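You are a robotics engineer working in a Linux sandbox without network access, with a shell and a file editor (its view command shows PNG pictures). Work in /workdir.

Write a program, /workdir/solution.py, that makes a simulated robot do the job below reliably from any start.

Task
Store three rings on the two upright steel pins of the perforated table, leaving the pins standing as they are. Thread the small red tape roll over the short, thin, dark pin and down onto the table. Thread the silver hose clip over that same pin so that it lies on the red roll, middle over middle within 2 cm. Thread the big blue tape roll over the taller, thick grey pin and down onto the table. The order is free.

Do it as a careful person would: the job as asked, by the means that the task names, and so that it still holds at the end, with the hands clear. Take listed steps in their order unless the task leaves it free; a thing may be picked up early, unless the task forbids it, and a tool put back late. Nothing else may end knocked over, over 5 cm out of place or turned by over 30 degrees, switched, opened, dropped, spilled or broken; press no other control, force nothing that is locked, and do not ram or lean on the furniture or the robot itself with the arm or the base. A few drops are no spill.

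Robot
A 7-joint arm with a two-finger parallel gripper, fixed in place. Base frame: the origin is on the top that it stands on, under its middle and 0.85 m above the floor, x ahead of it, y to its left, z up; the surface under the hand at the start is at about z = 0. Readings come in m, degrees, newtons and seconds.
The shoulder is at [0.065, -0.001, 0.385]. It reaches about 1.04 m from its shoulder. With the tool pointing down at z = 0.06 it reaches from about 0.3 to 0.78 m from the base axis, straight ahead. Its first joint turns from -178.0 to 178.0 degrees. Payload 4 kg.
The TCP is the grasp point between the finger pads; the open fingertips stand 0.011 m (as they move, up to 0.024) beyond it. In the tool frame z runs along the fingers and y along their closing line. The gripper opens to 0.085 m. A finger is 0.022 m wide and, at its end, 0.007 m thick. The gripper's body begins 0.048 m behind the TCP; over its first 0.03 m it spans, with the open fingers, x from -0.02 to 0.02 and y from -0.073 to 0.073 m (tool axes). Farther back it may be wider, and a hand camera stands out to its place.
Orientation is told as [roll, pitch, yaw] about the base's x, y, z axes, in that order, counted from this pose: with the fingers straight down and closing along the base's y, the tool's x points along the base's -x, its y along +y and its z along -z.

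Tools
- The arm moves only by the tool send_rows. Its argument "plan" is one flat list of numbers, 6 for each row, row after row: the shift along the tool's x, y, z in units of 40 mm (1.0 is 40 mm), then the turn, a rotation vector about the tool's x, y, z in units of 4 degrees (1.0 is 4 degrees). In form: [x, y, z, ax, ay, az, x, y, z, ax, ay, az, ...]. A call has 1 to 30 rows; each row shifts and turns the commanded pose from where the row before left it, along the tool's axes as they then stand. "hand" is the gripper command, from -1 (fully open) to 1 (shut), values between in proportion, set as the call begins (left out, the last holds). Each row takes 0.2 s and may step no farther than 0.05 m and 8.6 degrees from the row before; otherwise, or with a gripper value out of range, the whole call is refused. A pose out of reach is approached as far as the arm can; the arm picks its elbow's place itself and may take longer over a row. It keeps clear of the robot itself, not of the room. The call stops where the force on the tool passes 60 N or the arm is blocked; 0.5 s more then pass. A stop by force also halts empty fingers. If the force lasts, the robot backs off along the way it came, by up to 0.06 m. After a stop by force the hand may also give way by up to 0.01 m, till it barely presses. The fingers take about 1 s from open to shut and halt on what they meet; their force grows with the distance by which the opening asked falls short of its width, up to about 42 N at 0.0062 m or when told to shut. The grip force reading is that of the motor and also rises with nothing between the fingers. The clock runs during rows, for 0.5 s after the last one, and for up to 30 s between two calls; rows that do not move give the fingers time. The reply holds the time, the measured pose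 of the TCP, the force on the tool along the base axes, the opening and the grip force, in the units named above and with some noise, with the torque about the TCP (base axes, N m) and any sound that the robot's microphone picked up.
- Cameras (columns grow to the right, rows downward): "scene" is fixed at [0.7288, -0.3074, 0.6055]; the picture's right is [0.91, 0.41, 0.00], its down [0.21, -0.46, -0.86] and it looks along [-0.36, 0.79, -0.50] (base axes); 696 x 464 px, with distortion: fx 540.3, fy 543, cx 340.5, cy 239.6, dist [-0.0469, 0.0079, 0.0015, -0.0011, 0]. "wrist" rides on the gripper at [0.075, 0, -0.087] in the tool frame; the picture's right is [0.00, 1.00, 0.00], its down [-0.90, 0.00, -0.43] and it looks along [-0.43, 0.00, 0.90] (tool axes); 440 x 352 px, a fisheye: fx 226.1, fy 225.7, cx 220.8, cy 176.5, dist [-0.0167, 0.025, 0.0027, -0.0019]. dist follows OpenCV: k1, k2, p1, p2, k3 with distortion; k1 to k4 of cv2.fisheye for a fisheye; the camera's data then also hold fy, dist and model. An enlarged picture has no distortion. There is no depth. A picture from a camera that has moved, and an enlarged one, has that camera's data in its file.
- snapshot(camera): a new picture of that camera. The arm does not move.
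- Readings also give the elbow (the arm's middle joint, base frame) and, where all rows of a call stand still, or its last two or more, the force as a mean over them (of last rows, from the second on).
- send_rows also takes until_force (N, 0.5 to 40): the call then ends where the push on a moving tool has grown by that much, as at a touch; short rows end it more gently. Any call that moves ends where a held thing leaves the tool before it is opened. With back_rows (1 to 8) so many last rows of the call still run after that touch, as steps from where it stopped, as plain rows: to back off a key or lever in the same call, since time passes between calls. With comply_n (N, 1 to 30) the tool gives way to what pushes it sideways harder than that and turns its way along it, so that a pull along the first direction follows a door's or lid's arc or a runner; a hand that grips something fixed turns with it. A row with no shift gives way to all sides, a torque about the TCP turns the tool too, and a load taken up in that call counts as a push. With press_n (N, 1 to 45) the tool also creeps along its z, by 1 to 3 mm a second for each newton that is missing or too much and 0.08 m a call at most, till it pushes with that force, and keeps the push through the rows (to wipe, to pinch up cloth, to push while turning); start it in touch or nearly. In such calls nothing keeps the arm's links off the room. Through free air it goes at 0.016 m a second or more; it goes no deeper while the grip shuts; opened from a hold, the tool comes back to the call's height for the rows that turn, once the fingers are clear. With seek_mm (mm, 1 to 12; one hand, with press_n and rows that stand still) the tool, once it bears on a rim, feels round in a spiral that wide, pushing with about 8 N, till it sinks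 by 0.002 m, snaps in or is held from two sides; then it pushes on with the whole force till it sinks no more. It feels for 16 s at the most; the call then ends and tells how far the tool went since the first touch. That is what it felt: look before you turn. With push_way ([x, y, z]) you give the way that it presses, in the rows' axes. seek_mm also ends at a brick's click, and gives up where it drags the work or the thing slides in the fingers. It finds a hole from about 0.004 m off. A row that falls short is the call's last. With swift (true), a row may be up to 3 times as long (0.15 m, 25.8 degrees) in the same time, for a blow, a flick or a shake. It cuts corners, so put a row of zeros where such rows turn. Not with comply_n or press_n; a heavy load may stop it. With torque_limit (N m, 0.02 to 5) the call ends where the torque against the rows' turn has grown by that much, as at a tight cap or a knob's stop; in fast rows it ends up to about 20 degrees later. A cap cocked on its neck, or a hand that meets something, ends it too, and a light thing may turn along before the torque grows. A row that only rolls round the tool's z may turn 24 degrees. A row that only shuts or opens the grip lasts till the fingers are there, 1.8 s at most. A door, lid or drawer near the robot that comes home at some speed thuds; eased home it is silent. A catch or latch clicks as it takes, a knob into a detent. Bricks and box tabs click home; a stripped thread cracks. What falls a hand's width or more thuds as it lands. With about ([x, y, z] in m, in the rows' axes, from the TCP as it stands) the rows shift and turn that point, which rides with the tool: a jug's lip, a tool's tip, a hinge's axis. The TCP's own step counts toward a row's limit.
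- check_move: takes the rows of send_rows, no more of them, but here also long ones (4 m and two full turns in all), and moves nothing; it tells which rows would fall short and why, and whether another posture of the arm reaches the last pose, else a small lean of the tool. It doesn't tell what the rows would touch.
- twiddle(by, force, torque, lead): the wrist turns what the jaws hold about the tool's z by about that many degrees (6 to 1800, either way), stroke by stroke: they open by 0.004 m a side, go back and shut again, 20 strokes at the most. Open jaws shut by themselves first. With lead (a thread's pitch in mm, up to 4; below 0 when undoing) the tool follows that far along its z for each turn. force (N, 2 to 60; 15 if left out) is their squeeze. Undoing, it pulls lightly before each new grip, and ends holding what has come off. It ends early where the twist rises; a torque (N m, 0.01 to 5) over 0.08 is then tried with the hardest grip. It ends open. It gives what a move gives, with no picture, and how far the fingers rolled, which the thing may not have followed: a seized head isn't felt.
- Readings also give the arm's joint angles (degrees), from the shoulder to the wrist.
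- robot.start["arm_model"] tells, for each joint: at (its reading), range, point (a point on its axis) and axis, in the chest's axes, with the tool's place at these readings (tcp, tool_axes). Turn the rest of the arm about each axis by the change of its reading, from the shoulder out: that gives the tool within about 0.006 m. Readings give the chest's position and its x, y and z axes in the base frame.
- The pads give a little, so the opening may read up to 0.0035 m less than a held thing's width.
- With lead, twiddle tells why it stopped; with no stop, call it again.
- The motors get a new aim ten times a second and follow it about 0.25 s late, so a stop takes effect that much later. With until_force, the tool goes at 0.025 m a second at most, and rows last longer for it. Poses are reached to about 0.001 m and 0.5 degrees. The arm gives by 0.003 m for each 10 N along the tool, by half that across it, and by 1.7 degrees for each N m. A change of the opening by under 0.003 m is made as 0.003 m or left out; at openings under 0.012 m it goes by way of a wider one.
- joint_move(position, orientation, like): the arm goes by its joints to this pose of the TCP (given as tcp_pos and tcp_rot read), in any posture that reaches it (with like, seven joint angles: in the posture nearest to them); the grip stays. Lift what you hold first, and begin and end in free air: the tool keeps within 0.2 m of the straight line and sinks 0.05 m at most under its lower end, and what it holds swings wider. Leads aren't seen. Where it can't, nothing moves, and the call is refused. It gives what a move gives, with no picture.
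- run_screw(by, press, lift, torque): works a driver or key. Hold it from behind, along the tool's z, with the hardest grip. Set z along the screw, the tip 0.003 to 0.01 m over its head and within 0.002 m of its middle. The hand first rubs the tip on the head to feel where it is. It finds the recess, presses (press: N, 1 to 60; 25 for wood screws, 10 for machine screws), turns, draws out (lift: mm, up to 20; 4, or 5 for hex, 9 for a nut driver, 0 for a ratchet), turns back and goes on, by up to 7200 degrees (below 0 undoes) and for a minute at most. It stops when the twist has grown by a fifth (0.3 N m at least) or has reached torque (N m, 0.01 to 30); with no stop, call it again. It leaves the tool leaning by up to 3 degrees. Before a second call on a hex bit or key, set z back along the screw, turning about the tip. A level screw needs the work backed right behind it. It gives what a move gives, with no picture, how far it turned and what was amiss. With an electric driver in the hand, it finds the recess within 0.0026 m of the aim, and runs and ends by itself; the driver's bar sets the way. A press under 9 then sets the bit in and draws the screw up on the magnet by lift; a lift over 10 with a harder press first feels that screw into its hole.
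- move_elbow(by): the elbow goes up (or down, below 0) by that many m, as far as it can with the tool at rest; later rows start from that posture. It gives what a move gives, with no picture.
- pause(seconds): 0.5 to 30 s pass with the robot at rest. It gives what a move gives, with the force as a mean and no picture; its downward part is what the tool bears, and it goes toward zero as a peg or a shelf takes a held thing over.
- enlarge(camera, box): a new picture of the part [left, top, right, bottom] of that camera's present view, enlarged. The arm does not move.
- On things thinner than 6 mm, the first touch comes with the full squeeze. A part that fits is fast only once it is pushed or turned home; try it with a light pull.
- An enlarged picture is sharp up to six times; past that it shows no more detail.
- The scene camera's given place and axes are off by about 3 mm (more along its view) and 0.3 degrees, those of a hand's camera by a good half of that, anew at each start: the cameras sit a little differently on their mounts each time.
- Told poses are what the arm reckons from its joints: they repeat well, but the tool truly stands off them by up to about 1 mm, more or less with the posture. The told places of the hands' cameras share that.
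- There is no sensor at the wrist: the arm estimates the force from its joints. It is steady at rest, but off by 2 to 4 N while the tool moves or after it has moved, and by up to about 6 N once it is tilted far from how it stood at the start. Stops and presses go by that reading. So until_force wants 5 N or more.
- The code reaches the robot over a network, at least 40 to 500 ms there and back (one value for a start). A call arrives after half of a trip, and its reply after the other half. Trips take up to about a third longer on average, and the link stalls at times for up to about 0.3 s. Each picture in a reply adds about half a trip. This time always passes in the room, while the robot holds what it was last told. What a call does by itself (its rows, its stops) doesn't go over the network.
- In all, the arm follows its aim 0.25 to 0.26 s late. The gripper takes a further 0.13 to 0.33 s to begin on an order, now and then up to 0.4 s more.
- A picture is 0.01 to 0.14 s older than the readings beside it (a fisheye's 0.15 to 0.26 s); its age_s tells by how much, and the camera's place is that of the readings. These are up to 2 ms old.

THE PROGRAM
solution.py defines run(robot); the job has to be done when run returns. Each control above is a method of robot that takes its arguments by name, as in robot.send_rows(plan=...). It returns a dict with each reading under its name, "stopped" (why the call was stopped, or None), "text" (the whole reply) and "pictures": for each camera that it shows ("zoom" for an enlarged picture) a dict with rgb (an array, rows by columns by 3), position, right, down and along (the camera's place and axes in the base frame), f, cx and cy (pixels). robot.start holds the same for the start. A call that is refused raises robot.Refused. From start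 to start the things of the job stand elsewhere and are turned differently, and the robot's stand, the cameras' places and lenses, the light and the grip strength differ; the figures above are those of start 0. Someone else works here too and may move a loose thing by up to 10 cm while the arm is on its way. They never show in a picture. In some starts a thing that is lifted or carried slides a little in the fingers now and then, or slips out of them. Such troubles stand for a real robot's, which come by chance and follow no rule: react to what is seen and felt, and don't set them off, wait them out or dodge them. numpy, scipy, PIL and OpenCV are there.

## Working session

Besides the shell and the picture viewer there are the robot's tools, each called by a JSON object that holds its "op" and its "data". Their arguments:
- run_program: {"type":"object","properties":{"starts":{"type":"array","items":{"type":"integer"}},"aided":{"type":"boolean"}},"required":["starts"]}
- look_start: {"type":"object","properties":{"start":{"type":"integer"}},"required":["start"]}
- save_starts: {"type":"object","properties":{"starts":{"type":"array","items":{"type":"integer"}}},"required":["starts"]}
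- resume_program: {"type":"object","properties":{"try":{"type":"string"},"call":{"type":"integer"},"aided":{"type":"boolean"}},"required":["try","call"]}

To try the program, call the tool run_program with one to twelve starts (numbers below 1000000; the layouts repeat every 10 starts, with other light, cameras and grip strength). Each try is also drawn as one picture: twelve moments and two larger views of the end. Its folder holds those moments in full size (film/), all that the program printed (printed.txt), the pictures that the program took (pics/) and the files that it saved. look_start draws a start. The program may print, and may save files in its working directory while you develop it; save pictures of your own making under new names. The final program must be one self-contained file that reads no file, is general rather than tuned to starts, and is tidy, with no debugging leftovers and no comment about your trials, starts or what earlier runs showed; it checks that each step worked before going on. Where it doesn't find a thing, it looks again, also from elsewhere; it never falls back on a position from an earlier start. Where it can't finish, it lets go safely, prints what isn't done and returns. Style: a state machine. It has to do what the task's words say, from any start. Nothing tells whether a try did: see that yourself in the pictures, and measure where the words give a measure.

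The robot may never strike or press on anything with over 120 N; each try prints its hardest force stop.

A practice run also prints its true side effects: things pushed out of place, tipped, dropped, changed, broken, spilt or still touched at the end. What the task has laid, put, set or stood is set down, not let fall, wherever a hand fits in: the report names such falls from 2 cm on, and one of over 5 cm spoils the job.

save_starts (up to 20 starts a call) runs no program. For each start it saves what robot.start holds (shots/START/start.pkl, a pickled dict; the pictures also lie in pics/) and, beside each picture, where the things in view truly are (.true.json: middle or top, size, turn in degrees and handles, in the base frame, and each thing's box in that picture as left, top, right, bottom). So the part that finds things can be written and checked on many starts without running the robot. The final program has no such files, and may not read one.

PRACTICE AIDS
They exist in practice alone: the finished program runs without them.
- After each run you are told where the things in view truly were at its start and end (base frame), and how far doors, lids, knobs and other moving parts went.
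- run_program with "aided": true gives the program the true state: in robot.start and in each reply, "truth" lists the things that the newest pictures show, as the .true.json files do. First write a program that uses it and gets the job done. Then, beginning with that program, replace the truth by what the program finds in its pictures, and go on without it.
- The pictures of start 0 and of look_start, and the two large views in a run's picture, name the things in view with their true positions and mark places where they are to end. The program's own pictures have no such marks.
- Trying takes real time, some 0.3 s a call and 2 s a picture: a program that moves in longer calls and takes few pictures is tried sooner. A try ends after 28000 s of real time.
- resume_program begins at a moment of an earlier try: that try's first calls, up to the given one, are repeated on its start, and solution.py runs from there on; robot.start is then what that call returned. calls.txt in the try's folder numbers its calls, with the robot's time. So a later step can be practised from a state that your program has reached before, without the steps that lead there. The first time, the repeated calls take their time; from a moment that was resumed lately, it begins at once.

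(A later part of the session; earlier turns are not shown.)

```bash
cd /workdir; cut -c1-230 runs/004_start0/log.txt | awk 'NR>30' | grep -v "enlarge\|snapshot"
```

```text
  candidates short pin -> ([(497.5,398.7,40.0) tilt0 s0.79] [(111.3,447.5,40.0) tilt0 s0.62] [(500.0,-86.3,40.0) tilt0 s0.62]) 1.9s
  candidates hose clip -> ([(611.3,563.7,12.0) tilt0 s0.78] [(503.8,403.7,12.0) tilt0 s0.47] [(128.8,583.7,12.0) tilt0 s0.41]) 2.7s
    #26 t48.0 send n18  (349.4,545.0,185.5) [0.1, 0.0, -57.6] F[1.6, 0.3, 0.7] gap85.1/0.0 q[48, 57, -32, 63, 29, 67, 44]  
    #27 t49.3 send n3  (350.2,544.2,185.8) [0.1, 0.0, -57.7] F[0.7, -0.1, 0.2] gap85.1/0.1 q[48, 57, -32, 63, 29, 67, 44]  
  candidates tall pin -> ([(348.5,547.9,75.0) tilt0 s0.63]) 0.0s
  fit tall pin -> [(348.6,548.4,75.0) tilt0 s0.92] TRUE (350.0,550.0,75.5) tilt0 yaw90.0 0.2s
    #29 t56.4 send n30  (344.0,547.4,185.4) [-0.1, -0.1, -176.3] F[0.7, -0.5, 1.3] gap85.1/0.1 q[61, 53, -4, 64, 3, 63, -61]  
    #30 t57.6 send n3  (343.6,547.0,185.1) [0.4, 0.1, -177.6] F[1.8, -0.1, 0.7] gap85.1/0.1 q[61, 53, -3, 63, 3, 64, -62]  
    #31 t58.8 send n3  (343.8,546.9,186.2) [-0.1, -0.1, -177.6] F[0.8, -0.3, 0.1] gap85.1/0.1 q[61, 53, -4, 64, 3, 63, -62]  
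  candidates tall pin -> ([(347.9,548.5,75.0) tilt0 s0.64]) 0.0s
  fit tall pin -> [(348.0,549.5,75.0) tilt0 s0.85] TRUE (350.0,550.0,75.5) tilt0 yaw90.0 0.1s
    #33 t63.4 send n18  (295.3,448.2,164.7) [-0.1, 20.1, -118.0] F[2.2, -1.7, 1.7] gap85.1/0.1 q[55, 36, -9, 114, 30, 11, -28]  
    #34 t64.7 send n3  (294.4,447.7,164.7) [-0.1, 20.0, -118.0] F[1.9, -1.7, 1.2] gap85.1/0.0 q[56, 36, -9, 115, 30, 11, -28]  
  candidates tall pin -> ([(348.5,546.7,75.0) tilt0 s0.61]) 0.0s
  fit tall pin -> [(348.7,547.9,75.0) tilt0 s0.85] TRUE (350.0,550.0,75.5) tilt0 yaw90.0 0.2s
    #36 t68.5 send n14  (498.7,395.6,151.3) [0.1, 0.0, -77.5] F[2.4, -0.5, 1.1] gap85.1/0.0 q[24, 58, -37, 72, 36, 61, 37]  
    #37 t69.8 send n3  (498.8,395.7,150.2) [0.1, 0.0, -77.5] F[2.2, -0.6, 1.0] gap85.1/0.1 q[24, 58, -37, 72, 36, 61, 37]  
  candidates short pin -> ([(497.6,397.0,40.0) tilt0 s0.64]) 0.0s
  fit short pin -> [(497.9,398.0,40.0) tilt0 s0.95] TRUE (500.0,400.0,40.0) tilt0 yaw90.0 0.2s
    #39 t76.9 send n30  (493.8,399.4,150.4) [0.1, 0.0, 163.6] F[-0.1, 0.5, 0.3] gap85.1/0.0 q[38, 53, -9, 73, 9, 55, -65]  
    #40 t78.1 send n3  (493.9,399.3,150.4) [0.1, 0.0, 162.7] F[-0.1, 0.8, 0.5] gap85.1/0.0 q[38, 53, -9, 73, 9, 55, -66]  
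    #41 t79.4 send n3  (493.4,400.2,150.4) [0.2, 0.0, 162.2] F[-0.3, 0.6, 0.1] gap85.1/0.0 q[38, 53, -9, 72, 9, 55, -66]  
  candidates short pin -> ([(497.0,399.4,40.0) tilt0 s0.64]) 0.0s
  fit short pin -> [(497.7,399.5,40.0) tilt0 s0.95] TRUE (500.0,400.0,40.0) tilt0 yaw90.0 0.2s
    #43 t84.1 send n18  (414.9,322.4,129.7) [0.0, 20.4, -138.0] F[1.2, 0.6, -0.7] gap85.1/0.2 q[42, 38, 0, 121, 41, 0, -41]  
    #44 t85.3 send n3  (413.6,323.0,129.6) [-0.2, 19.9, -137.5] F[1.4, -0.4, -0.6] gap85.1/0.1 q[41, 38, -2, 120, 41, 1, -40]  
  candidates short pin -> ([(498.2,398.2,40.0) tilt0 s0.64]) 0.0s
  fit short pin -> [(498.5,398.5,40.0) tilt0 s0.94] TRUE (500.0,400.0,40.0) tilt0 yaw90.0 0.2s
  mount_error  -> ((0.5,0.2,0.4) {tall pin:(348.7,548.9,75.0) short pin:(498.5,398.8,40.0)} 0.0006275) 0.0s
== CHOOSE  t85.3 
== LOCATE red tape roll t85.3 
    #46 t86.5 send n1 {'hand': -1.0} (413.6,323.0,129.6) [-0.1, 19.9, -137.5] F[1.6, -0.2, -0.5] gap85.1/0.1 q[41, 38, -2, 121, 41, 1, -40]  
    #47 t89.1 send n9  (535.5,238.2,129.7) [0.0, 0.0, -153.5] F[-0.2, -0.3, 0.2] gap85.1/0.1 q[11, 52, -26, 87, 28, 48, -22]  
    #48 t90.3 send n3  (535.4,238.3,129.9) [0.0, 0.0, -153.5] F[-0.2, -0.1, 0.3] gap85.1/0.0 q[12, 52, -26, 87, 28, 48, -22]  
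  candidates red tape roll -> ([(539.5,239.0,19.0) tilt0 s0.65]) 0.1s
  fit red tape roll -> [(540.3,239.7,19.8) tilt0 s0.94] TRUE (542.0,240.0,19.5) tilt0 yaw-17.0 0.4s
== PICK red tape roll t90.3 
  plan_grip  -> (Hold((-0.0,0.0,2.5) ax[0.0, 0.0, -1.0] gap62.0) <(540.3,239.7,21.5) h27 l0>) 0.1s
    #50 t92.3 send n1 {'hand': -0.88} (535.7,238.4,129.6) [0.0, 0.0, -153.0] F[1.2, -0.2, -0.5] gap80.3/0.0 q[11, 52, -26, 87, 28, 48, -21]  
    #51 t94.0 send n5  (539.9,239.3,65.9) [0.0, 0.1, -153.5] F[0.4, -0.5, -1.8] gap80.3/0.0 q[13, 58, -23, 87, 30, 41, -23]  
    #52 t95.2 send n3  (541.0,239.7,66.2) [0.0, 0.1, -153.5] F[0.4, -0.1, -2.1] gap80.3/0.1 q[13, 58, -23, 87, 30, 41, -23]  
  candidates red tape roll -> ([(539.1,239.1,19.0) tilt0 s0.65]) 0.1s
  fit red tape roll -> [(540.4,239.9,20.5) tilt0 s0.93] TRUE (542.0,240.0,19.5) tilt0 yaw-17.0 0.3s
    #54 t98.3 send n9 {'until_force': 8} (539.4,239.8,21.4) [0.0, 0.0, -153.5] F[1.2, -2.5, -0.9] gap80.3/0.2 q[15, 63, -20, 86, 31, 37, -24]  
    #55 t100.4 send n1 {'hand': 1.0} (540.2,239.4,21.7) [0.0, -0.4, -153.5] F[1.5, -2.0, 0.0] gap59.9/41.3 q[14, 63, -21, 86, 31, 38, -24]  
    #56 t102.4 send n7  (539.7,239.4,57.0) [0.0, -0.4, -153.5] F[0.9, -0.4, -2.2] gap59.9/41.2 q[13, 59, -23, 86, 31, 41, -24]  
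  fit red tape roll -> [(539.8,240.0,55.2) tilt1 s0.87] TRUE (542.0,240.0,54.5) tilt0 yaw-18.0 0.3s
== CARRY red tape roll t102.4 Hold((0.4,-0.5,1.8) ax[0.0, 0.0, -1.0] gap61.7)
    #58 t106.2 send n13  (498.5,398.6,72.3) [0.1, 0.5, -137.8] F[1.2, -0.5, -0.2] gap59.9/40.4 q[29, 63, -26, 73, 31, 50, -21]  
    #59 t107.4 send n3  (499.4,397.6,73.5) [0.1, 0.5, -137.8] F[1.3, 0.4, -0.7] gap59.9/40.9 q[29, 63, -26, 74, 31, 50, -20]  
== THREAD red tape roll t107.4 Hold((0.4,-0.5,1.8) ax[0.0, 0.0, -1.0] gap61.7)
  fit red tape roll -> [(499.1,398.3,72.0) tilt0 s0.89] TRUE (501.0,399.0,70.5) tilt1 yaw-2.0 0.4s
  fit short pin -> [(497.7,399.4,40.0) tilt0 s0.31] TRUE (500.0,400.0,40.0) tilt0 yaw90.0 0.2s
    #61 t109.4 send n3  (497.9,398.1,68.0) [0.0, 0.0, -137.8] F[1.5, 0.2, -0.1] gap59.9/41.4 q[29, 64, -27, 73, 32, 51, -21]  
    #62 t111.0 send n5 {'until_force': 7} (498.9,398.2,54.5) [0.1, 0.3, -137.8] F[0.7, 0.1, -0.9] gap59.9/40.6 q[29, 65, -27, 73, 33, 49, -22]  
    #63 t113.3 send n8 {'until_force': 7} (498.8,398.1,24.7) [0.1, 0.5, -137.8] F[-0.1, -0.4, -0.5] gap59.9/41.1 q[30, 68, -25, 73, 33, 46, -22]  
  fit red tape roll -> [(498.9,399.0,24.0) tilt1 s0.64] TRUE (501.0,400.0,22.5) tilt1 yaw-2.0 0.4s
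    #65 t116.1 send n11 {'until_force': 6} (498.9,398.2,22.1) [0.0, 0.2, -137.2] F[0.8, -2.2, 0.7] gap59.9/40.5 q[30, 68, -25, 72, 33, 46, -21] stopped in row 8: the force on the tool changed by as much as was asked; the commanded
== RELEASE red tape roll t116.1 Hold((0.7,-0.6,0.7) ax[0.02, 0.01, -1.0] gap61.7)
    #66 t117.5 send n1 {'hand': -0.73} (498.7,398.1,22.1) [0.2, 0.7, -137.2] F[0.8, -2.0, -0.4] gap74.0/0.1 q[30, 68, -25, 73, 34, 46, -22]  
    #67 t120.7 send n13 {'until_force': 10} (498.9,398.6,82.2) [0.2, 0.7, -137.2] F[0.4, -1.3, -0.4] gap74.0/0.1 q[29, 62, -27, 74, 31, 51, -20]  
    #68 t122.0 send n1 {'hand': -1.0} (499.0,398.7,82.2) [0.2, 0.7, -137.2] F[0.4, -1.3, -0.4] gap85.1/0.0 q[29, 62, -27, 74, 31, 51, -20]  
== CHECK red tape roll t122.0 
    #69 t123.5 send n4  (496.1,396.5,131.3) [-0.1, 0.1, -138.1] F[0.7, 0.2, 0.6] gap84.7/0.0 q[28, 58, -28, 73, 29, 56, -19]  
    #70 t124.8 send n3  (496.6,396.8,132.3) [0.0, 0.1, -137.7] F[0.5, -0.6, -0.2] gap85.1/0.0 q[28, 58, -28, 73, 29, 56, -19]  
  candidates red tape roll -> ([(498.6,398.1,21.4) tilt0 s0.63]) 0.1s
  fit red tape roll -> [(499.0,398.6,20.9) tilt1 s0.85] TRUE (500.0,399.0,19.5) tilt0 yaw-2.0 0.4s
  fit short pin -> [(498.0,399.1,40.0) tilt0 s0.91] TRUE (500.0,400.0,40.0) tilt0 yaw90.0 0.2s
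== CHOOSE red tape roll t124.8 
== LOCATE hose clip t124.8 
    #72 t126.5 send n1 {'hand': -1.0} (496.5,396.8,132.3) [0.0, 0.1, -137.6] F[0.5, -0.3, -0.4] gap85.1/0.1 q[28, 58, -28, 73, 29, 56, -19]  
    #73 t128.8 send n8  (532.6,482.5,101.3) [0.3, 19.8, -134.1] F[2.3, 0.9, 1.3] gap85.1/0.0 q[34, 59, -22, 79, 39, 29, -29]  
    #74 t130.1 send n3  (532.1,482.8,101.8) [-0.2, 20.0, -134.3] F[1.1, 0.0, -0.4] gap85.1/0.1 q[34, 59, -22, 79, 39, 29, -28]  
  candidates hose clip -> ([(613.1,564.3,12.0) tilt0 s0.65]) 0.0s
  fit hose clip -> [(615.0,566.9,5.3) tilt23 s0.95] TRUE (616.1,568.3,12.0) tilt0 yaw-178.0 0.4s
== PICK hose clip t130.1 
  plan_grip  -> (Hold((0.1,0.0,16.5) ax[0.42, 0.0, -0.91] gap42.0) <(614.5,559.8,26.9) h86 l25>) 0.3s
    #76 t132.2 send n1 {'hand': -0.51} (532.1,482.8,101.7) [-0.2, 20.0, -134.8] F[0.7, -0.5, 0.6] gap64.0/0.1 q[34, 59, -22, 79, 39, 29, -29]  
    #77 t135.5 send n13  (614.2,560.2,72.2) [0.0, 24.9, -94.2] F[1.9, -0.8, 0.4] gap64.0/0.2 q[26, 83, -51, 37, 38, 52, 38]  
    #78 t136.7 send n3  (614.5,560.0,72.5) [0.1, 24.9, -94.2] F[1.9, -0.9, 0.4] gap64.0/0.1 q[26, 83, -51, 37, 38, 52, 37]  
  candidates hose clip -> ([(613.6,566.1,12.0) tilt0 s0.57]) 0.0s
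  fit hose clip -> [(614.2,567.1,10.7) tilt15 s0.86] TRUE (616.1,568.3,12.0) tilt0 yaw-178.0 0.3s
    #80 t139.9 send n10 {'until_force': 8} (614.1,559.8,26.8) [0.0, 24.9, -94.7] F[3.2, -0.1, 1.3] gap64.0/0.1 q[27, 87, -50, 36, 38, 49, 38]  
    #81 t142.0 send n1 {'hand': 1.0} (615.2,560.0,29.8) [0.2, 25.5, -94.7] F[2.9, 0.0, 3.5] gap39.6/39.2 q[26, 87, -50, 37, 38, 48, 38]  
    #82 t144.1 send n7  (614.8,559.7,62.1) [0.0, 25.4, -94.7] F[3.0, 0.1, -0.2] gap39.6/39.7 q[26, 84, -50, 38, 37, 50, 37]  
  fit hose clip -> [(615.6,568.1,44.4) tilt5 s0.76] TRUE (617.3,570.3,45.0) tilt5 yaw-175.0 0.2s
== CARRY hose clip t144.1 Hold((0.0,0.1,19.6) ax[0.47, 0.08, -0.88] gap41.4)
    #84 t145.8 send n26  (610.8,552.8,62.9) [-0.1, 25.3, -98.2] F[1.1, 0.4, 0.1] gap15.5/1.0 q[25, 82, -49, 44, 40, 47, 30] stopped in row 4: the held thing left the tool; the commanded pose is now the measured one 
```

```bash
cd /workdir; ls; ls dev src runs; wc -l src/*; cat dev/build.sh; cat src/a_head.py src/b_vision.py
```

```text
dev
pics
runs
shots
solution.py
src
start0
dev:
base.py
build.sh
cam.py
data.py
mont.py
p1.py
p2.py
p3.py
sol.py
t1.py
t2.py

runs:
002_start0
003_start0
003_start1
003_start2
003_start3
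003_start4
003_start5
003_start6
003_start7
003_start8
003_start9
004_start0

src:
a_head.py
b_vision.py
c_map.py
d_plan.py
e_arm.py
f_job.py
z_dev.py
  133 src/a_head.py
  181 src/b_vision.py
   25 src/c_map.py
  246 src/d_plan.py
   96 src/e_arm.py
  218 src/f_job.py
   63 src/z_dev.py
  962 total
#!/bin/bash
cd /workdir
cat src/[a-f]_*.py > solution.py
cp solution.py dev/sol.py
[ "$1" = dev ] && cat src/z_dev.py >> solution.py
python3 -c "import ast;ast.parse(open('solution.py').read())" && wc -l solution.py
"""Store two tape rolls and a hose clip on the upright pins of a perforated table.

The wrist camera finds the pins and rings by their circular rims and maps whatever else
stands on the table. A state machine then picks each ring, measures how it sits in the
fingers, threads it down its pin until it bears, and inspects the result.

Lengths are in metres and angles in degrees, in the base frame unless said otherwise.
"""
from dataclasses import dataclass, replace
from enum import Enum, auto
from functools import cached_property
from itertools import product

import cv2
import numpy as np
from scipy import ndimage
from scipy.spatial.transform import Rotation

UP = np.array([0.0, 0.0, 1.0])


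# ------------------------------------------------------------------ the things of the job

@dataclass(frozen=True)
class Shape:
    """An upright cylinder: a pin, or a ring if it has a bore."""
    name: str
    radius: float
    bore: float
    height: float
    rims: tuple          # radii of the circles that show on its top face
    tint: tuple = None   # weights of red, green and blue that single out its colour


RED = Shape("red tape roll", 0.031, 0.0175, 0.019, (0.0175, 0.0205, 0.031), (1.0, -1.0, 0.0))
BLUE = Shape("blue tape roll", 0.056, 0.0384, 0.025, (0.0384, 0.0414, 0.056), (-1.0, 0.0, 1.0))
CLIP = Shape("hose clip", 0.021, 0.0201, 0.012, (0.0201, 0.021))
SHORT_PIN = Shape("short pin", 0.0125, 0.0, 0.040, (0.0122,))
TALL_PIN = Shape("tall pin", 0.020, 0.0, 0.075, (0.0197,))

PINS = (TALL_PIN, SHORT_PIN)
PIN_OF = {RED: SHORT_PIN, CLIP: SHORT_PIN, BLUE: TALL_PIN}
SEAT_HEIGHT = {RED: 0.0, CLIP: RED.height, BLUE: 0.0}
HOUSING_REACH = 0.030    # from the clip's middle to the far side of its screw housing


@dataclass(frozen=True)
class Sighting:
    """Where a shape is: the middle of its top face and its axis."""
    top: np.ndarray
    axis: np.ndarray
    score: float = 0.0
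    housing: np.ndarray = None   # unit vector towards the clip's screw housing

    @property
    def tilt(self):
        return np.degrees(np.arccos(np.clip(self.axis[2], -1, 1)))


# ------------------------------------------------------------------------------- geometry

def unit(vector):
    return vector / np.linalg.norm(vector, axis=-1, keepdims=True)


def direction(azimuth):
    """Level unit vector(s) at the given azimuth(s)."""
    angle = np.radians(azimuth)
    return np.stack([np.cos(angle), np.sin(angle), np.zeros_like(angle)], -1)


def azimuth_of(vector):
    return np.degrees(np.arctan2(vector[1], vector[0]))


def wrap(angle):
    return (angle + 180) % 360 - 180


def level_distance(a, b):
    return np.hypot(a[..., 0] - b[..., 0], a[..., 1] - b[..., 1])


def at_height(point, z):
    return np.array([point[0], point[1], z])


def turn(axis, angle):
    return Rotation.from_euler(axis, angle, degrees=True).as_matrix()


def swing(start, end):
    """The least rotation that takes one unit vector to another."""
    return Rotation.align_vectors([end], [start])[0].as_matrix()


def attitude(heading, lean):
    """Tool axes with the camera towards `heading` and the fingers leaning that way."""
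    return turn("z", heading) @ turn("y", -lean) @ np.diag([1.0, -1.0, -1.0])


@dataclass(frozen=True)
class Pose:
    """The TCP and the tool's axes (as columns)."""
    position: np.ndarray
    axes: np.ndarray

    @property
    def heading(self):
        return wrap(azimuth_of(self.axes[:, 1]) + 90)

    def shifted(self, shift):
        return Pose(self.position + shift, self.axes)

    def raised_to(self, z):
        return Pose(at_height(self.position, max(z, self.position[2])), self.axes)

    def to_base(self, points):
        return self.position + points @ self.axes.T

    def to_tool(self, points):
        return (points - self.position) @ self.axes

    def towards(self, goal, fractions):
        """Poses on the straight way to `goal`, turning with the camera away from the base."""
        start, end = (azimuth_of(p.position) + wrap(p.heading - azimuth_of(p.position))
                      for p in (self, goal))
        first, last = turn("z", -start) @ self.axes, turn("z", -end) @ goal.axes
        rest = Rotation.from_matrix(first.T @ last).as_rotvec()
        return [Pose(self.position + s * (goal.position - self.position),
                     turn("z", start + s * (end - start)) @ first
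                     @ Rotation.from_rotvec(s * rest).as_matrix()) for s in fractions]


# --------------------------------------------------------------------------------- vision

def edge_field(rgb, faintest):
    """Edge direction at each pixel as (cos, sin) of twice its normal's angle.

    The vector has length one on a clean edge or line of either polarity, and fades where
    the relative slope of brightness falls under `faintest`.
    """
    image = np.sqrt(rgb.astype(np.float32) + 4)
    image = cv2.GaussianBlur(image / np.median(image[::4, ::4]), (0, 0), 0.7)
    gx, gy = cv2.Scharr(image, -1, 1, 0) / 32, cv2.Scharr(image, -1, 0, 1) / 32
    mean = np.full((1, 3), 1 / 3, np.float32)
    xx, yy, xy = (cv2.transform(product, mean) for product in (gx * gx, gy * gy, gx * gy))
    tensor = cv2.GaussianBlur(np.dstack([xx - yy, 2 * xy, xx + yy]), (0, 0), 0.8)
    return tensor[..., :2] / (tensor[..., 2:] + faintest ** 2)


def tint_share(shape, rgb):
    """How clearly (0 to 1) each pixel has the shape's colour."""
    rgb = rgb.astype(np.float32)
    return np.clip(rgb @ np.float32(shape.tint) / (rgb.max(-1) + 10) * 6 - 1.3, 0, 1)


class View:
    """A picture of the wrist camera, whole (fisheye) or enlarged (pinhole)."""

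    def __init__(self, picture, tool_axes, mount_error=np.zeros(3)):
        self.rgb = np.ascontiguousarray(picture["rgb"])
        self.tool_axes = tool_axes
        self.position = np.array(picture["position"]) + tool_axes @ mount_error
        self.axes = np.array([picture["right"], picture["down"], picture["along"]]).T
        self.focal = np.array([picture["f"], picture.get("fy", picture["f"])])
        self.centre = np.array([picture["cx"], picture["cy"]])
        self.fisheye = picture["dist"] if picture.get("model") == "fisheye" else None

    @property
    def size(self):
        return np.array(self.rgb.shape[1::-1])

    def project(self, points):
        local = np.float32(points - self.position) @ np.float32(self.axes)
        x, y, z = local[..., 0], local[..., 1], local[..., 2]
        if self.fisheye is None:
            scale = 1 / np.maximum(z, 1e-3)
        else:
            off_axis = np.hypot(x, y) + 1e-9
            angle = np.arctan2(off_axis, z)
            series = np.float32([*self.fisheye[::-1], 1])
            scale = angle * np.polyval(series, angle ** 2) / off_axis
        return np.dstack([np.float32(f) * v * scale + np.float32(c) for f, v, c
                          in zip(self.focal, (x, y), self.centre)]).reshape(*z.shape, 2)

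    def covers(self, pixels):
        u, v = pixels[..., 0], pixels[..., 1]
        return (u >= 0) & (v >= 0) & (u <= self.size[0] - 1) & (v <= self.size[1] - 1)

    def colours(self, points):
        """The picture's colour at a 2-D array of points, and which of them are in view."""
        pixels = self.project(points)
        rgb = cv2.remap(self.rgb, pixels, None, cv2.INTER_CUBIC, borderMode=cv2.BORDER_REPLICATE)
        return rgb, self.covers(pixels)


def level_grid(low, high, step, z):
    x, y = np.meshgrid(np.arange(low[0], high[0], step), np.arange(low[1], high[1], step),
                       indexing="ij")
    return np.dstack([x, y, np.full_like(x, z)])


def rim_map(shape, view, grid, step):
    """How well the shape's top face fits the view, for each middle on a level grid."""
    rgb, seen = view.colours(grid)
    field = edge_field(rgb, 0.007) * seen[..., None]
    half = int(shape.radius / step) + 2
    a, b = np.meshgrid(*[np.arange(-half, half + 1) * step] * 2)
    radius, angle = np.hypot(a, b), 2 * np.arctan2(b, a)
    rims = [np.maximum(0, step - abs(radius - rim)) for rim in shape.rims]
    weight = np.mean([rim / rim.sum() for rim in rims], 0)
    score = (cv2.filter2D(field[..., 0], -1, weight * np.cos(angle))
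             + cv2.filter2D(field[..., 1], -1, weight * np.sin(angle)))
    if shape.tint:
        face = (radius > shape.rims[1]) & (radius < shape.radius)
        colour = cv2.filter2D(tint_share(shape, rgb) * seen, -1, face / face.sum())
        score = (score + 1) / 2 * np.sqrt(np.maximum(colour, 0))
    return score, seen


def candidates(shape, views, low, high, taken, count, z=0.0, step=0.00125):
    """The likeliest places of a shape that stands at height z, best first.

    `taken` lists (point, radius) of the spots where it cannot be.
    """
    grid = level_grid(low, high, step, z + shape.height)
    total, votes = np.zeros(grid.shape[:2]), np.zeros(grid.shape[:2])
    for view in views:
        rows, columns = np.nonzero(view.covers(view.project(grid[::8, ::8])))
        if len(rows) > 50:
            part = np.s_[8 * rows.min():8 * rows.max() + 8, 8 * columns.min():8 * columns.max() + 8]
            score, seen = rim_map(shape, view, grid[part], step)
            total[part] += cv2.dilate(score, np.ones((3, 3))) * seen
            votes[part] += seen
    total /= votes + 0.5
    for point, radius in taken:
        total[level_distance(grid, point) < radius] = 0
    found = []
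    while len(found) < count and total.max() > 0.2:
        best = grid[np.unravel_index(total.argmax(), total.shape)]
        found.append(Sighting(best, UP, total.max()))
        total[level_distance(grid, best) < shape.radius + 0.01] = 0
    return found


def ring_frames(axes):
    """Two unit vectors across each axis."""
    first = unit(np.cross(axes, [0.0, 1.0, 0.0]))
    return first, np.cross(axes, first)


def outline_support(shape, view, field, tops, axes):
    """Mean agreement of the picture's edges with the shape's visible rims, for many poses."""
    angle = np.linspace(0, 2 * np.pi, 48, endpoint=False)[:, None]
    first, second = ring_frames(axes)
    outward = first[:, None] * np.cos(angle) + second[:, None] * np.sin(angle)
    circles = [(rim, 0.0, 0) for rim in shape.rims] + [(shape.radius, shape.height, 1)]
    if shape.bore:
        circles.append((shape.bore, shape.height, -1))
    total, weights = 0, 0
    for radius, depth, facing in circles:
        points = (tops - depth * axes)[:, None] + radius * outward
        pixels = view.project(points)
        step = np.roll(pixels, 1, 1) - np.roll(pixels, -1, 1)
        du, dv = step[..., 0], step[..., 1]
        edge = cv2.remap(field, pixels, None, cv2.INTER_LINEAR)
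        agreement = ((edge[..., 0] * (dv * dv - du * du) - edge[..., 1] * 2 * du * dv)
                     / (du * du + dv * dv + 1e-9))
        weight = np.ones_like(agreement)
        if facing:
            weight *= 0.5 * (facing * np.einsum("ijk,ijk->ij", view.position - points, outward) > 0)
        total, weights = total + (agreement * weight).sum(1), weights + weight.sum(1)
    return total / weights


def fit(shape, view, guess, across, along, tilt):
    """Refine a sighting by a shrinking random search for the best outline.

    `across` and `along` are its uncertainty about the line of sight (with `along` zero it
    keeps its height), and `tilt` that of its axis.
    """
    random = np.random.default_rng(0)
    field = edge_field(view.rgb, 0.004)
    sight = guess.top - view.position
    pixels_per_m = view.focal[0] / (sight @ view.axes[:, 2])
    moves = np.array([*ring_frames(guess.axis), unit(sight)])
    spread = np.array([across, across, along, np.radians(tilt), np.radians(tilt)])
    jitter = np.minimum(spread, [0.0015, 0.0015, 0.006, 0.12, 0.12])
    crowd = np.vstack([np.zeros(5), random.normal(size=(3000, 5)) * spread])
    for scale in 0.8 ** np.arange(14):
        blurred = cv2.GaussianBlur(field, (0, 0), max(0.0016 * scale * pixels_per_m, 0.8))
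        tops = guess.top + crowd[:, :3] @ moves
        axes = unit(guess.axis + crowd[:, 3:] @ moves[:2])
        scores = outline_support(shape, view, blurred, tops, axes)
        order = np.argsort(-scores)[:30]
        parents = crowd[order]
        children = np.repeat(parents, 15, 0)
        crowd = np.vstack([parents, children + random.normal(size=children.shape) * jitter * scale])
    best = order[0]
    return Sighting(tops[best], axes[best], scores[best])


def housing_direction(view, clip):
    """The side on which the clip's shiny screw housing stands out from its band."""
    angle = np.radians(np.arange(0, 360, 3))[:, None]
    first, second = ring_frames(clip.axis)
    outward = first * np.cos(angle) + second * np.sin(angle)
    radii = np.linspace(CLIP.radius + 0.002, HOUSING_REACH, 24)[:, None]
    rgb, _ = view.colours(clip.top - 0.003 * clip.axis + outward[:, None] * radii)
    grey = rgb.min(2).astype(float)
    shine = np.minimum(np.maximum(grey / np.median(grey) - 1.1, 0).mean(1), 0.25)
    return outward[ndimage.gaussian_filter1d(shine, 6, mode="wrap").argmax()]
```

```bash
cd /workdir; cat src/c_map.py src/d_plan.py
```

```text
def mount_error(looks):
    """Solve for the wrist camera's offset on its mount from sightings of the pins.

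    `looks` lists (pin, view, sighting). Returns the offset along the tool's axes, the
    pins' places and the largest disagreement that remains.
    """
    rows = [np.eye(3, 3 + 2 * len(PINS)) * 0.2]
    values = [np.zeros(3)]
    for pin, view, sighting in looks:
        ray = sighting.top - view.position
        onto_level = np.eye(2, 3) - np.outer(ray[:2] / ray[2], UP)
        place = np.eye(2, 2 * len(PINS), 2 * PINS.index(pin))
        rows.append(np.hstack([-onto_level @ view.tool_axes, place]))
        values.append(sighting.top[:2])
    rows, values = np.vstack(rows), np.concatenate(values)
    solution = np.linalg.lstsq(rows, values, rcond=None)[0]
    places = {pin: at_height(xy, pin.height) for pin, xy in zip(PINS, solution[3:].reshape(-1, 2))}
    return solution[:3], places, np.abs(rows @ solution - values)[3:].max()


def height_map(views, low, high, cell):
    """Heights of what stands on the table, by plane-sweep stereo; zero where nothing shows."""
    return np.zeros(level_grid(low, high, cell, 0).shape[:2])


# ------------------------------------------------------------------- the hand and the room

FULL_GAP = 0.085
PAD_WIDTH = 0.022
PAD_GIVE = 0.0035


def fingertip(gap):
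    """How far the fingertips stand beyond the TCP; they swing forward as they shut."""
    return np.sqrt(0.0575 ** 2 - (gap / 2 - 0.0055) ** 2) - 0.033


def hand_spheres(gap):
    """The hand as spheres (x, y, z, radius) in the tool frame."""
    tip, pad = fingertip(gap), gap / 2
    finger = np.array([
        (0.011, pad, tip), (0.011, pad + 0.008, tip), (0.011, pad + 0.015, tip - 0.008),
        (0.0135, pad + 0.016, tip - 0.030), (0.0135, pad + 0.033, tip - 0.044),
        (0.0135, pad + 0.034, tip - 0.055), (0.008, pad + 0.036, tip - 0.057),
        (0.008, 0.066 + 0.08 * gap, -0.066 - 0.15 * gap), (0.02, 0.04, -0.09)])
    edge = np.vstack([np.linspace(a, b, 4, endpoint=False) for a, b in zip(finger, finger[1:])])
    skin = np.vstack([edge * (x, y, 1) for x in (-1, 0, 1) for y in (-1, 1)])
    body = [(0, 0, z, 0.042) for z in np.arange(-0.10, -0.2, -0.02)]
    back_box = [(-0.048, y, z, 0.016) for y in (-0.01, 0.01) for z in (-0.08, -0.10, -0.12)]
    camera = [(0.08, 0, -0.10, 0.027)] + [(0.06, y, -0.14, 0.03) for y in (-0.025, 0.025)]
    return np.vstack([np.c_[skin, np.zeros(len(skin))], body, back_box, camera])


@dataclass(frozen=True)
class Hold:
    """How a ring sits in the fingers: its top middle and axis in the tool frame."""
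    ring: Shape
    top: np.ndarray
    axis: np.ndarray
    gap: float

    @classmethod
    def planned(cls, ring, lean, side, width, tip_height):
        """A grip `width` wide with the fingertips `tip_height` over the ring's foot.

        With `side` zero the fingers span the ring, else they pinch its wall on that side.
        """
        axes, slope = attitude(0, lean), max(np.tan(np.radians(lean)), 1e-6)
        depth = ring.height - tip_height
        low_corner = axes @ (-PAD_WIDTH / 2, 0, fingertip(width))
        ahead = (min(PAD_WIDTH * np.cos(np.radians(lean)), depth / slope) - depth * slope) / 2
        top = low_corner + (ahead, side * (ring.radius - width / 2), depth)
        return cls(ring, top @ axes, UP @ axes, width)

    @property
    def side(self):
        return np.sign(self.top[1]) if self.ring is BLUE else 0

    @cached_property
    def level_axes(self):
        axes = attitude(0, 0)
        return swing(axes @ self.axis, UP) @ axes

    @cached_property
    def spheres(self):
        """The ring's wall as spheres in the tool frame."""
        first, second = ring_frames(self.axis)
        around = direction(np.arange(0, 360, 10.0))[:, :2] @ np.array([first, second])
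        size = min(0.009, self.ring.height / 2)
        reach = HOUSING_REACH if self.ring is CLIP else self.ring.radius
        centres = self.top - (self.ring.height - size) * self.axis + (reach - size) * around
        return np.c_[centres, np.full(len(centres), size)]

    def pose(self, top, heading, axis=UP):
        """The tool pose that puts the ring's top middle at `top`, along `axis`."""
        axes = turn("z", heading) @ self.level_axes
        if axis is not UP:
            axes = swing(UP, axis) @ axes
        return Pose(top - axes @ self.top, axes)

    def sighting(self, pose):
        return Sighting(pose.to_base(self.top), pose.axes @ self.axis)


class Room:
    """What is known to stand on the table, and how near the robot comes to it."""
    CELL = 0.005

    def __init__(self, arm_model, chest):
        joints = np.array(arm_model["point"]) + chest
        self.shoulder = at_height(joints[0], joints[1, 2])
        self.upper_arm = np.linalg.norm(joints[3] - joints[1])
        self.forearm = np.linalg.norm(joints[5] - joints[3])
        self.hand_length = np.linalg.norm(np.add(arm_model["tcp"], chest) - joints[5])
        self.things = {}
        self.bumps = []
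        self.corner = self.distances = None

    def bearing(self, point):
        return azimuth_of(point - self.shoulder)

    def set_clutter(self, heights, low):
        """Keep the distance from all in a height map that is not a thing of the job."""
        grid = level_grid(low, low + self.CELL * (np.array(heights.shape) - 0.5), self.CELL, 0)
        for shape, sighting in self.things.items():
            heights = heights * (level_distance(grid, sighting.top) > shape.radius + 0.022)
        free = heights[..., None] <= np.arange(0, 0.42, self.CELL)
        self.corner = at_height(low, 0)
        self.distances = np.float32(ndimage.distance_transform_edt(free)) * self.CELL

    def cylinders(self, ignore):
        """(middle of the top, radius, bore) of each known obstacle."""
        for shape, seen in self.things.items():
            if shape not in ignore:
                yield seen.top + UP * shape.radius * np.sin(np.radians(seen.tilt)), shape.radius, shape.bore
                if shape is CLIP and seen.housing is not None:
                    yield seen.top + 0.019 * seen.housing, 0.014, 0
        for point in self.bumps:
            yield point, 0.005, 0

    def clearance(self, centres, radii=0.0, ignore=()):
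        """The least distance from some spheres to any obstacle."""
        least = 0.1
        if self.distances is not None:
            cells = ((centres - self.corner) / self.CELL).T
            distances = ndimage.map_coordinates(self.distances, cells, order=1, mode="nearest")
            least = min(least, (np.where(distances > 0, distances, -1e-3) - radii).min())
        for top, radius, bore in self.cylinders(ignore):
            off_axis = level_distance(centres, top)
            beside = np.maximum(off_axis - radius, bore - off_axis if bore else -1)
            above = centres[:, 2] - top[2]
            outside = np.hypot(np.maximum(beside, 0), np.maximum(above, 0))
            least = min(least, (np.where(outside > 0, outside, np.maximum(beside, above)) - radii).min())
        return least

    def wrist_and_elbow(self, pose):
        """The arm's outer joints with the elbow up, and how much reach it has to spare."""
        wrist = pose.position - self.hand_length * pose.axes[:, 2]
        span = np.linalg.norm(wrist - self.shoulder)
        out = (wrist - self.shoulder) / span
        along = (span ** 2 + self.upper_arm ** 2 - self.forearm ** 2) / (2 * span)
        rise = np.sqrt(max(self.upper_arm ** 2 - along ** 2, 0))
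        elbow = self.shoulder + along * out + rise * unit(UP - out * out[2])
        return wrist, elbow, min(self.upper_arm + self.forearm - span, span - 0.28)

    def robot_clearance(self, pose, spheres, ignore=()):
        """Clearance of the hand (given as spheres) and, with a margin, of the arm behind it."""
        wrist, elbow, _ = self.wrist_and_elbow(pose)
        links = np.vstack([np.linspace(pose.to_base(UP * -0.2), wrist, 5), np.linspace(wrist, elbow, 6)])
        radii = np.r_[spheres[:, 3], np.linspace(0.055, 0.075, 5), np.linspace(0.075, 0.11, 6)]
        return self.clearance(np.vstack([pose.to_base(spheres[:, :3]), links]), radii, ignore)

    def cost(self, pose, spheres, ignore=(), floor=0.0):
        """How awkward a pose is; infinite if it is out of reach or collides."""
        wrist, elbow, spare = self.wrist_and_elbow(pose)
        lowest = (pose.to_base(spheres[:, :3])[:, 2] - spheres[:, 3]).min()
        if spare < 0.008 or lowest < floor:
            return np.inf
        clearance = self.robot_clearance(pose, spheres, ignore)
        if clearance <= 0:
            return np.inf
        wrist_bend = np.degrees(np.arccos(np.clip(unit(wrist - elbow) @ pose.axes[:, 2], -1, 1)))
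        twist = wrap(pose.heading - self.bearing(pose.position))
        return (8 * np.exp(-clearance / 0.006) + 8 * np.exp(-spare / 0.012)
                + 2 * np.exp(-(wrist_bend / 18) ** 2) + (twist / 110) ** 2)


# ------------------------------------------------------------------------------- planning

TWISTS = np.arange(-90, 91, 10)
LEANS = {RED: range(0, 46, 5), CLIP: range(0, 46, 5), BLUE: (35, 40, 45)}
IDEAL_LEAN = {RED: 10, CLIP: 10, BLUE: 40}
TIP_HEIGHT = {RED: 0.003, CLIP: 0.002, BLUE: 0.006}
GRIP_WIDTH = {RED: 0.062, CLIP: 0.042, BLUE: 0.021}
APPROACH_GAP = {RED: 0.080, CLIP: 0.064, BLUE: 0.043}
RELEASE_SLACK = {RED: 0.010, CLIP: 0.010, BLUE: 0.005}
LINKAGE_OFFSET = np.array([0.012, 0.008, 0.0])


def seat_top(hold, pin_top, heading, share=1.0):
    """Where the held ring's top middle goes on its pin.

    A ring held by its wall goes off centre, which keeps the finger's linkage off the pin.
    """
    offset = LINKAGE_OFFSET * (abs(hold.side), hold.side, 0) * share
    return at_height(pin_top, SEAT_HEIGHT[hold.ring] + hold.ring.height) - turn("z", heading) @ offset


def plan_threading(room, hold):
    """The best heading for setting the held ring down on its pin, as (cost, heading)."""
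    ring, pin = hold.ring, PIN_OF[hold.ring]
    pin_top = room.things[pin].top
    hand = np.vstack([hand_spheres(hold.gap), hand_spheres(hold.gap + RELEASE_SLACK[ring])])
    below = (RED,) if ring is CLIP else ()
    options = []
    for heading in room.bearing(pin_top) + TWISTS:
        pose = hold.pose(seat_top(hold, pin_top, heading), heading)
        cost = room.cost(pose, hand, (ring, pin, *below), SEAT_HEIGHT[ring] - 0.004)
        wall = room.clearance(pose.to_base(hold.spheres[:, :3]), hold.spheres[:, 3], (ring, pin, *below))
        options.append((cost + 4 * np.exp(-wall / 0.006) if wall > -0.001 else np.inf, heading))
    return min(options)


def housing_grip(sighting, heading):
    """Cost and width of a grip across the clip, given where its screw housing lies."""
    off_line = abs(wrap(2 * (azimuth_of(sighting.housing) - heading - 90))) / 2
    cost = np.interp(off_line, [0, 12, 25, 50, 65, 90], [2.5, 2.5, 5, 5, 0.3, 0])
    return cost, off_line < 55


def plan_grip(room, ring, threaded=True):
    """The best way to take a ring, as (hold, tool pose), or None if there is none."""
    seen = room.things[ring]
    axis = seen.axis if seen.tilt > 6 else UP
    best_cost, best = np.inf, None
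    for lean, side, extra in product(LEANS[ring], (-1, 1) if ring is BLUE else (0,), (0, 0.003)):
        hold = Hold.planned(ring, lean, side, GRIP_WIDTH[ring], TIP_HEIGHT[ring] + extra)
        base_cost = ((lean - IDEAL_LEAN[ring]) / 25) ** 2 + 1000 * extra
        if threaded and base_cost < best_cost:
            base_cost += plan_threading(room, hold)[0]
        if base_cost >= best_cost:
            continue
        hand = np.vstack([hand_spheres(hold.gap), hand_spheres(APPROACH_GAP[ring])])
        for heading in room.bearing(seen.top) + TWISTS:
            cost, top = base_cost, seen.top
            if ring is CLIP:
                awkward, on_housing = housing_grip(seen, heading)
                across = direction(heading + 90)
                cost += awkward
                top = top + on_housing * 0.0035 * np.sign(across @ seen.housing) * across
            pose = hold.pose(top, heading, axis)
            cost += room.cost(pose, hand, (ring,), 0.0005)
            if cost < best_cost:
                best_cost, best = cost, (hold, pose)
    return best


def plan_route(room, start, goal, spheres, ignore):
    """Waypoints of the lowest clear way between two poses, bending aside where that helps."""
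    across = direction(azimuth_of(goal.position - start.position) + 90)
    for z, aside in product(np.arange(0, 0.42, 0.02), (0, 0.05, -0.05, 0.10, -0.10)):
        first, last = start.raised_to(z), goal.raised_to(z)
        bend = [first.towards(last, [0.5])[0].shifted(aside * across)] if aside else []
        corners = [first, *bend, last]
        poses = (pose for a, b in zip(corners, corners[1:]) for pose in a.towards(b, np.linspace(0, 1, 14)))
        if all(room.wrist_and_elbow(pose)[2] > 0.004 and room.robot_clearance(pose, spheres, ignore) > 0.008
               for pose in poses):
            return [*corners, goal]
    return None
```

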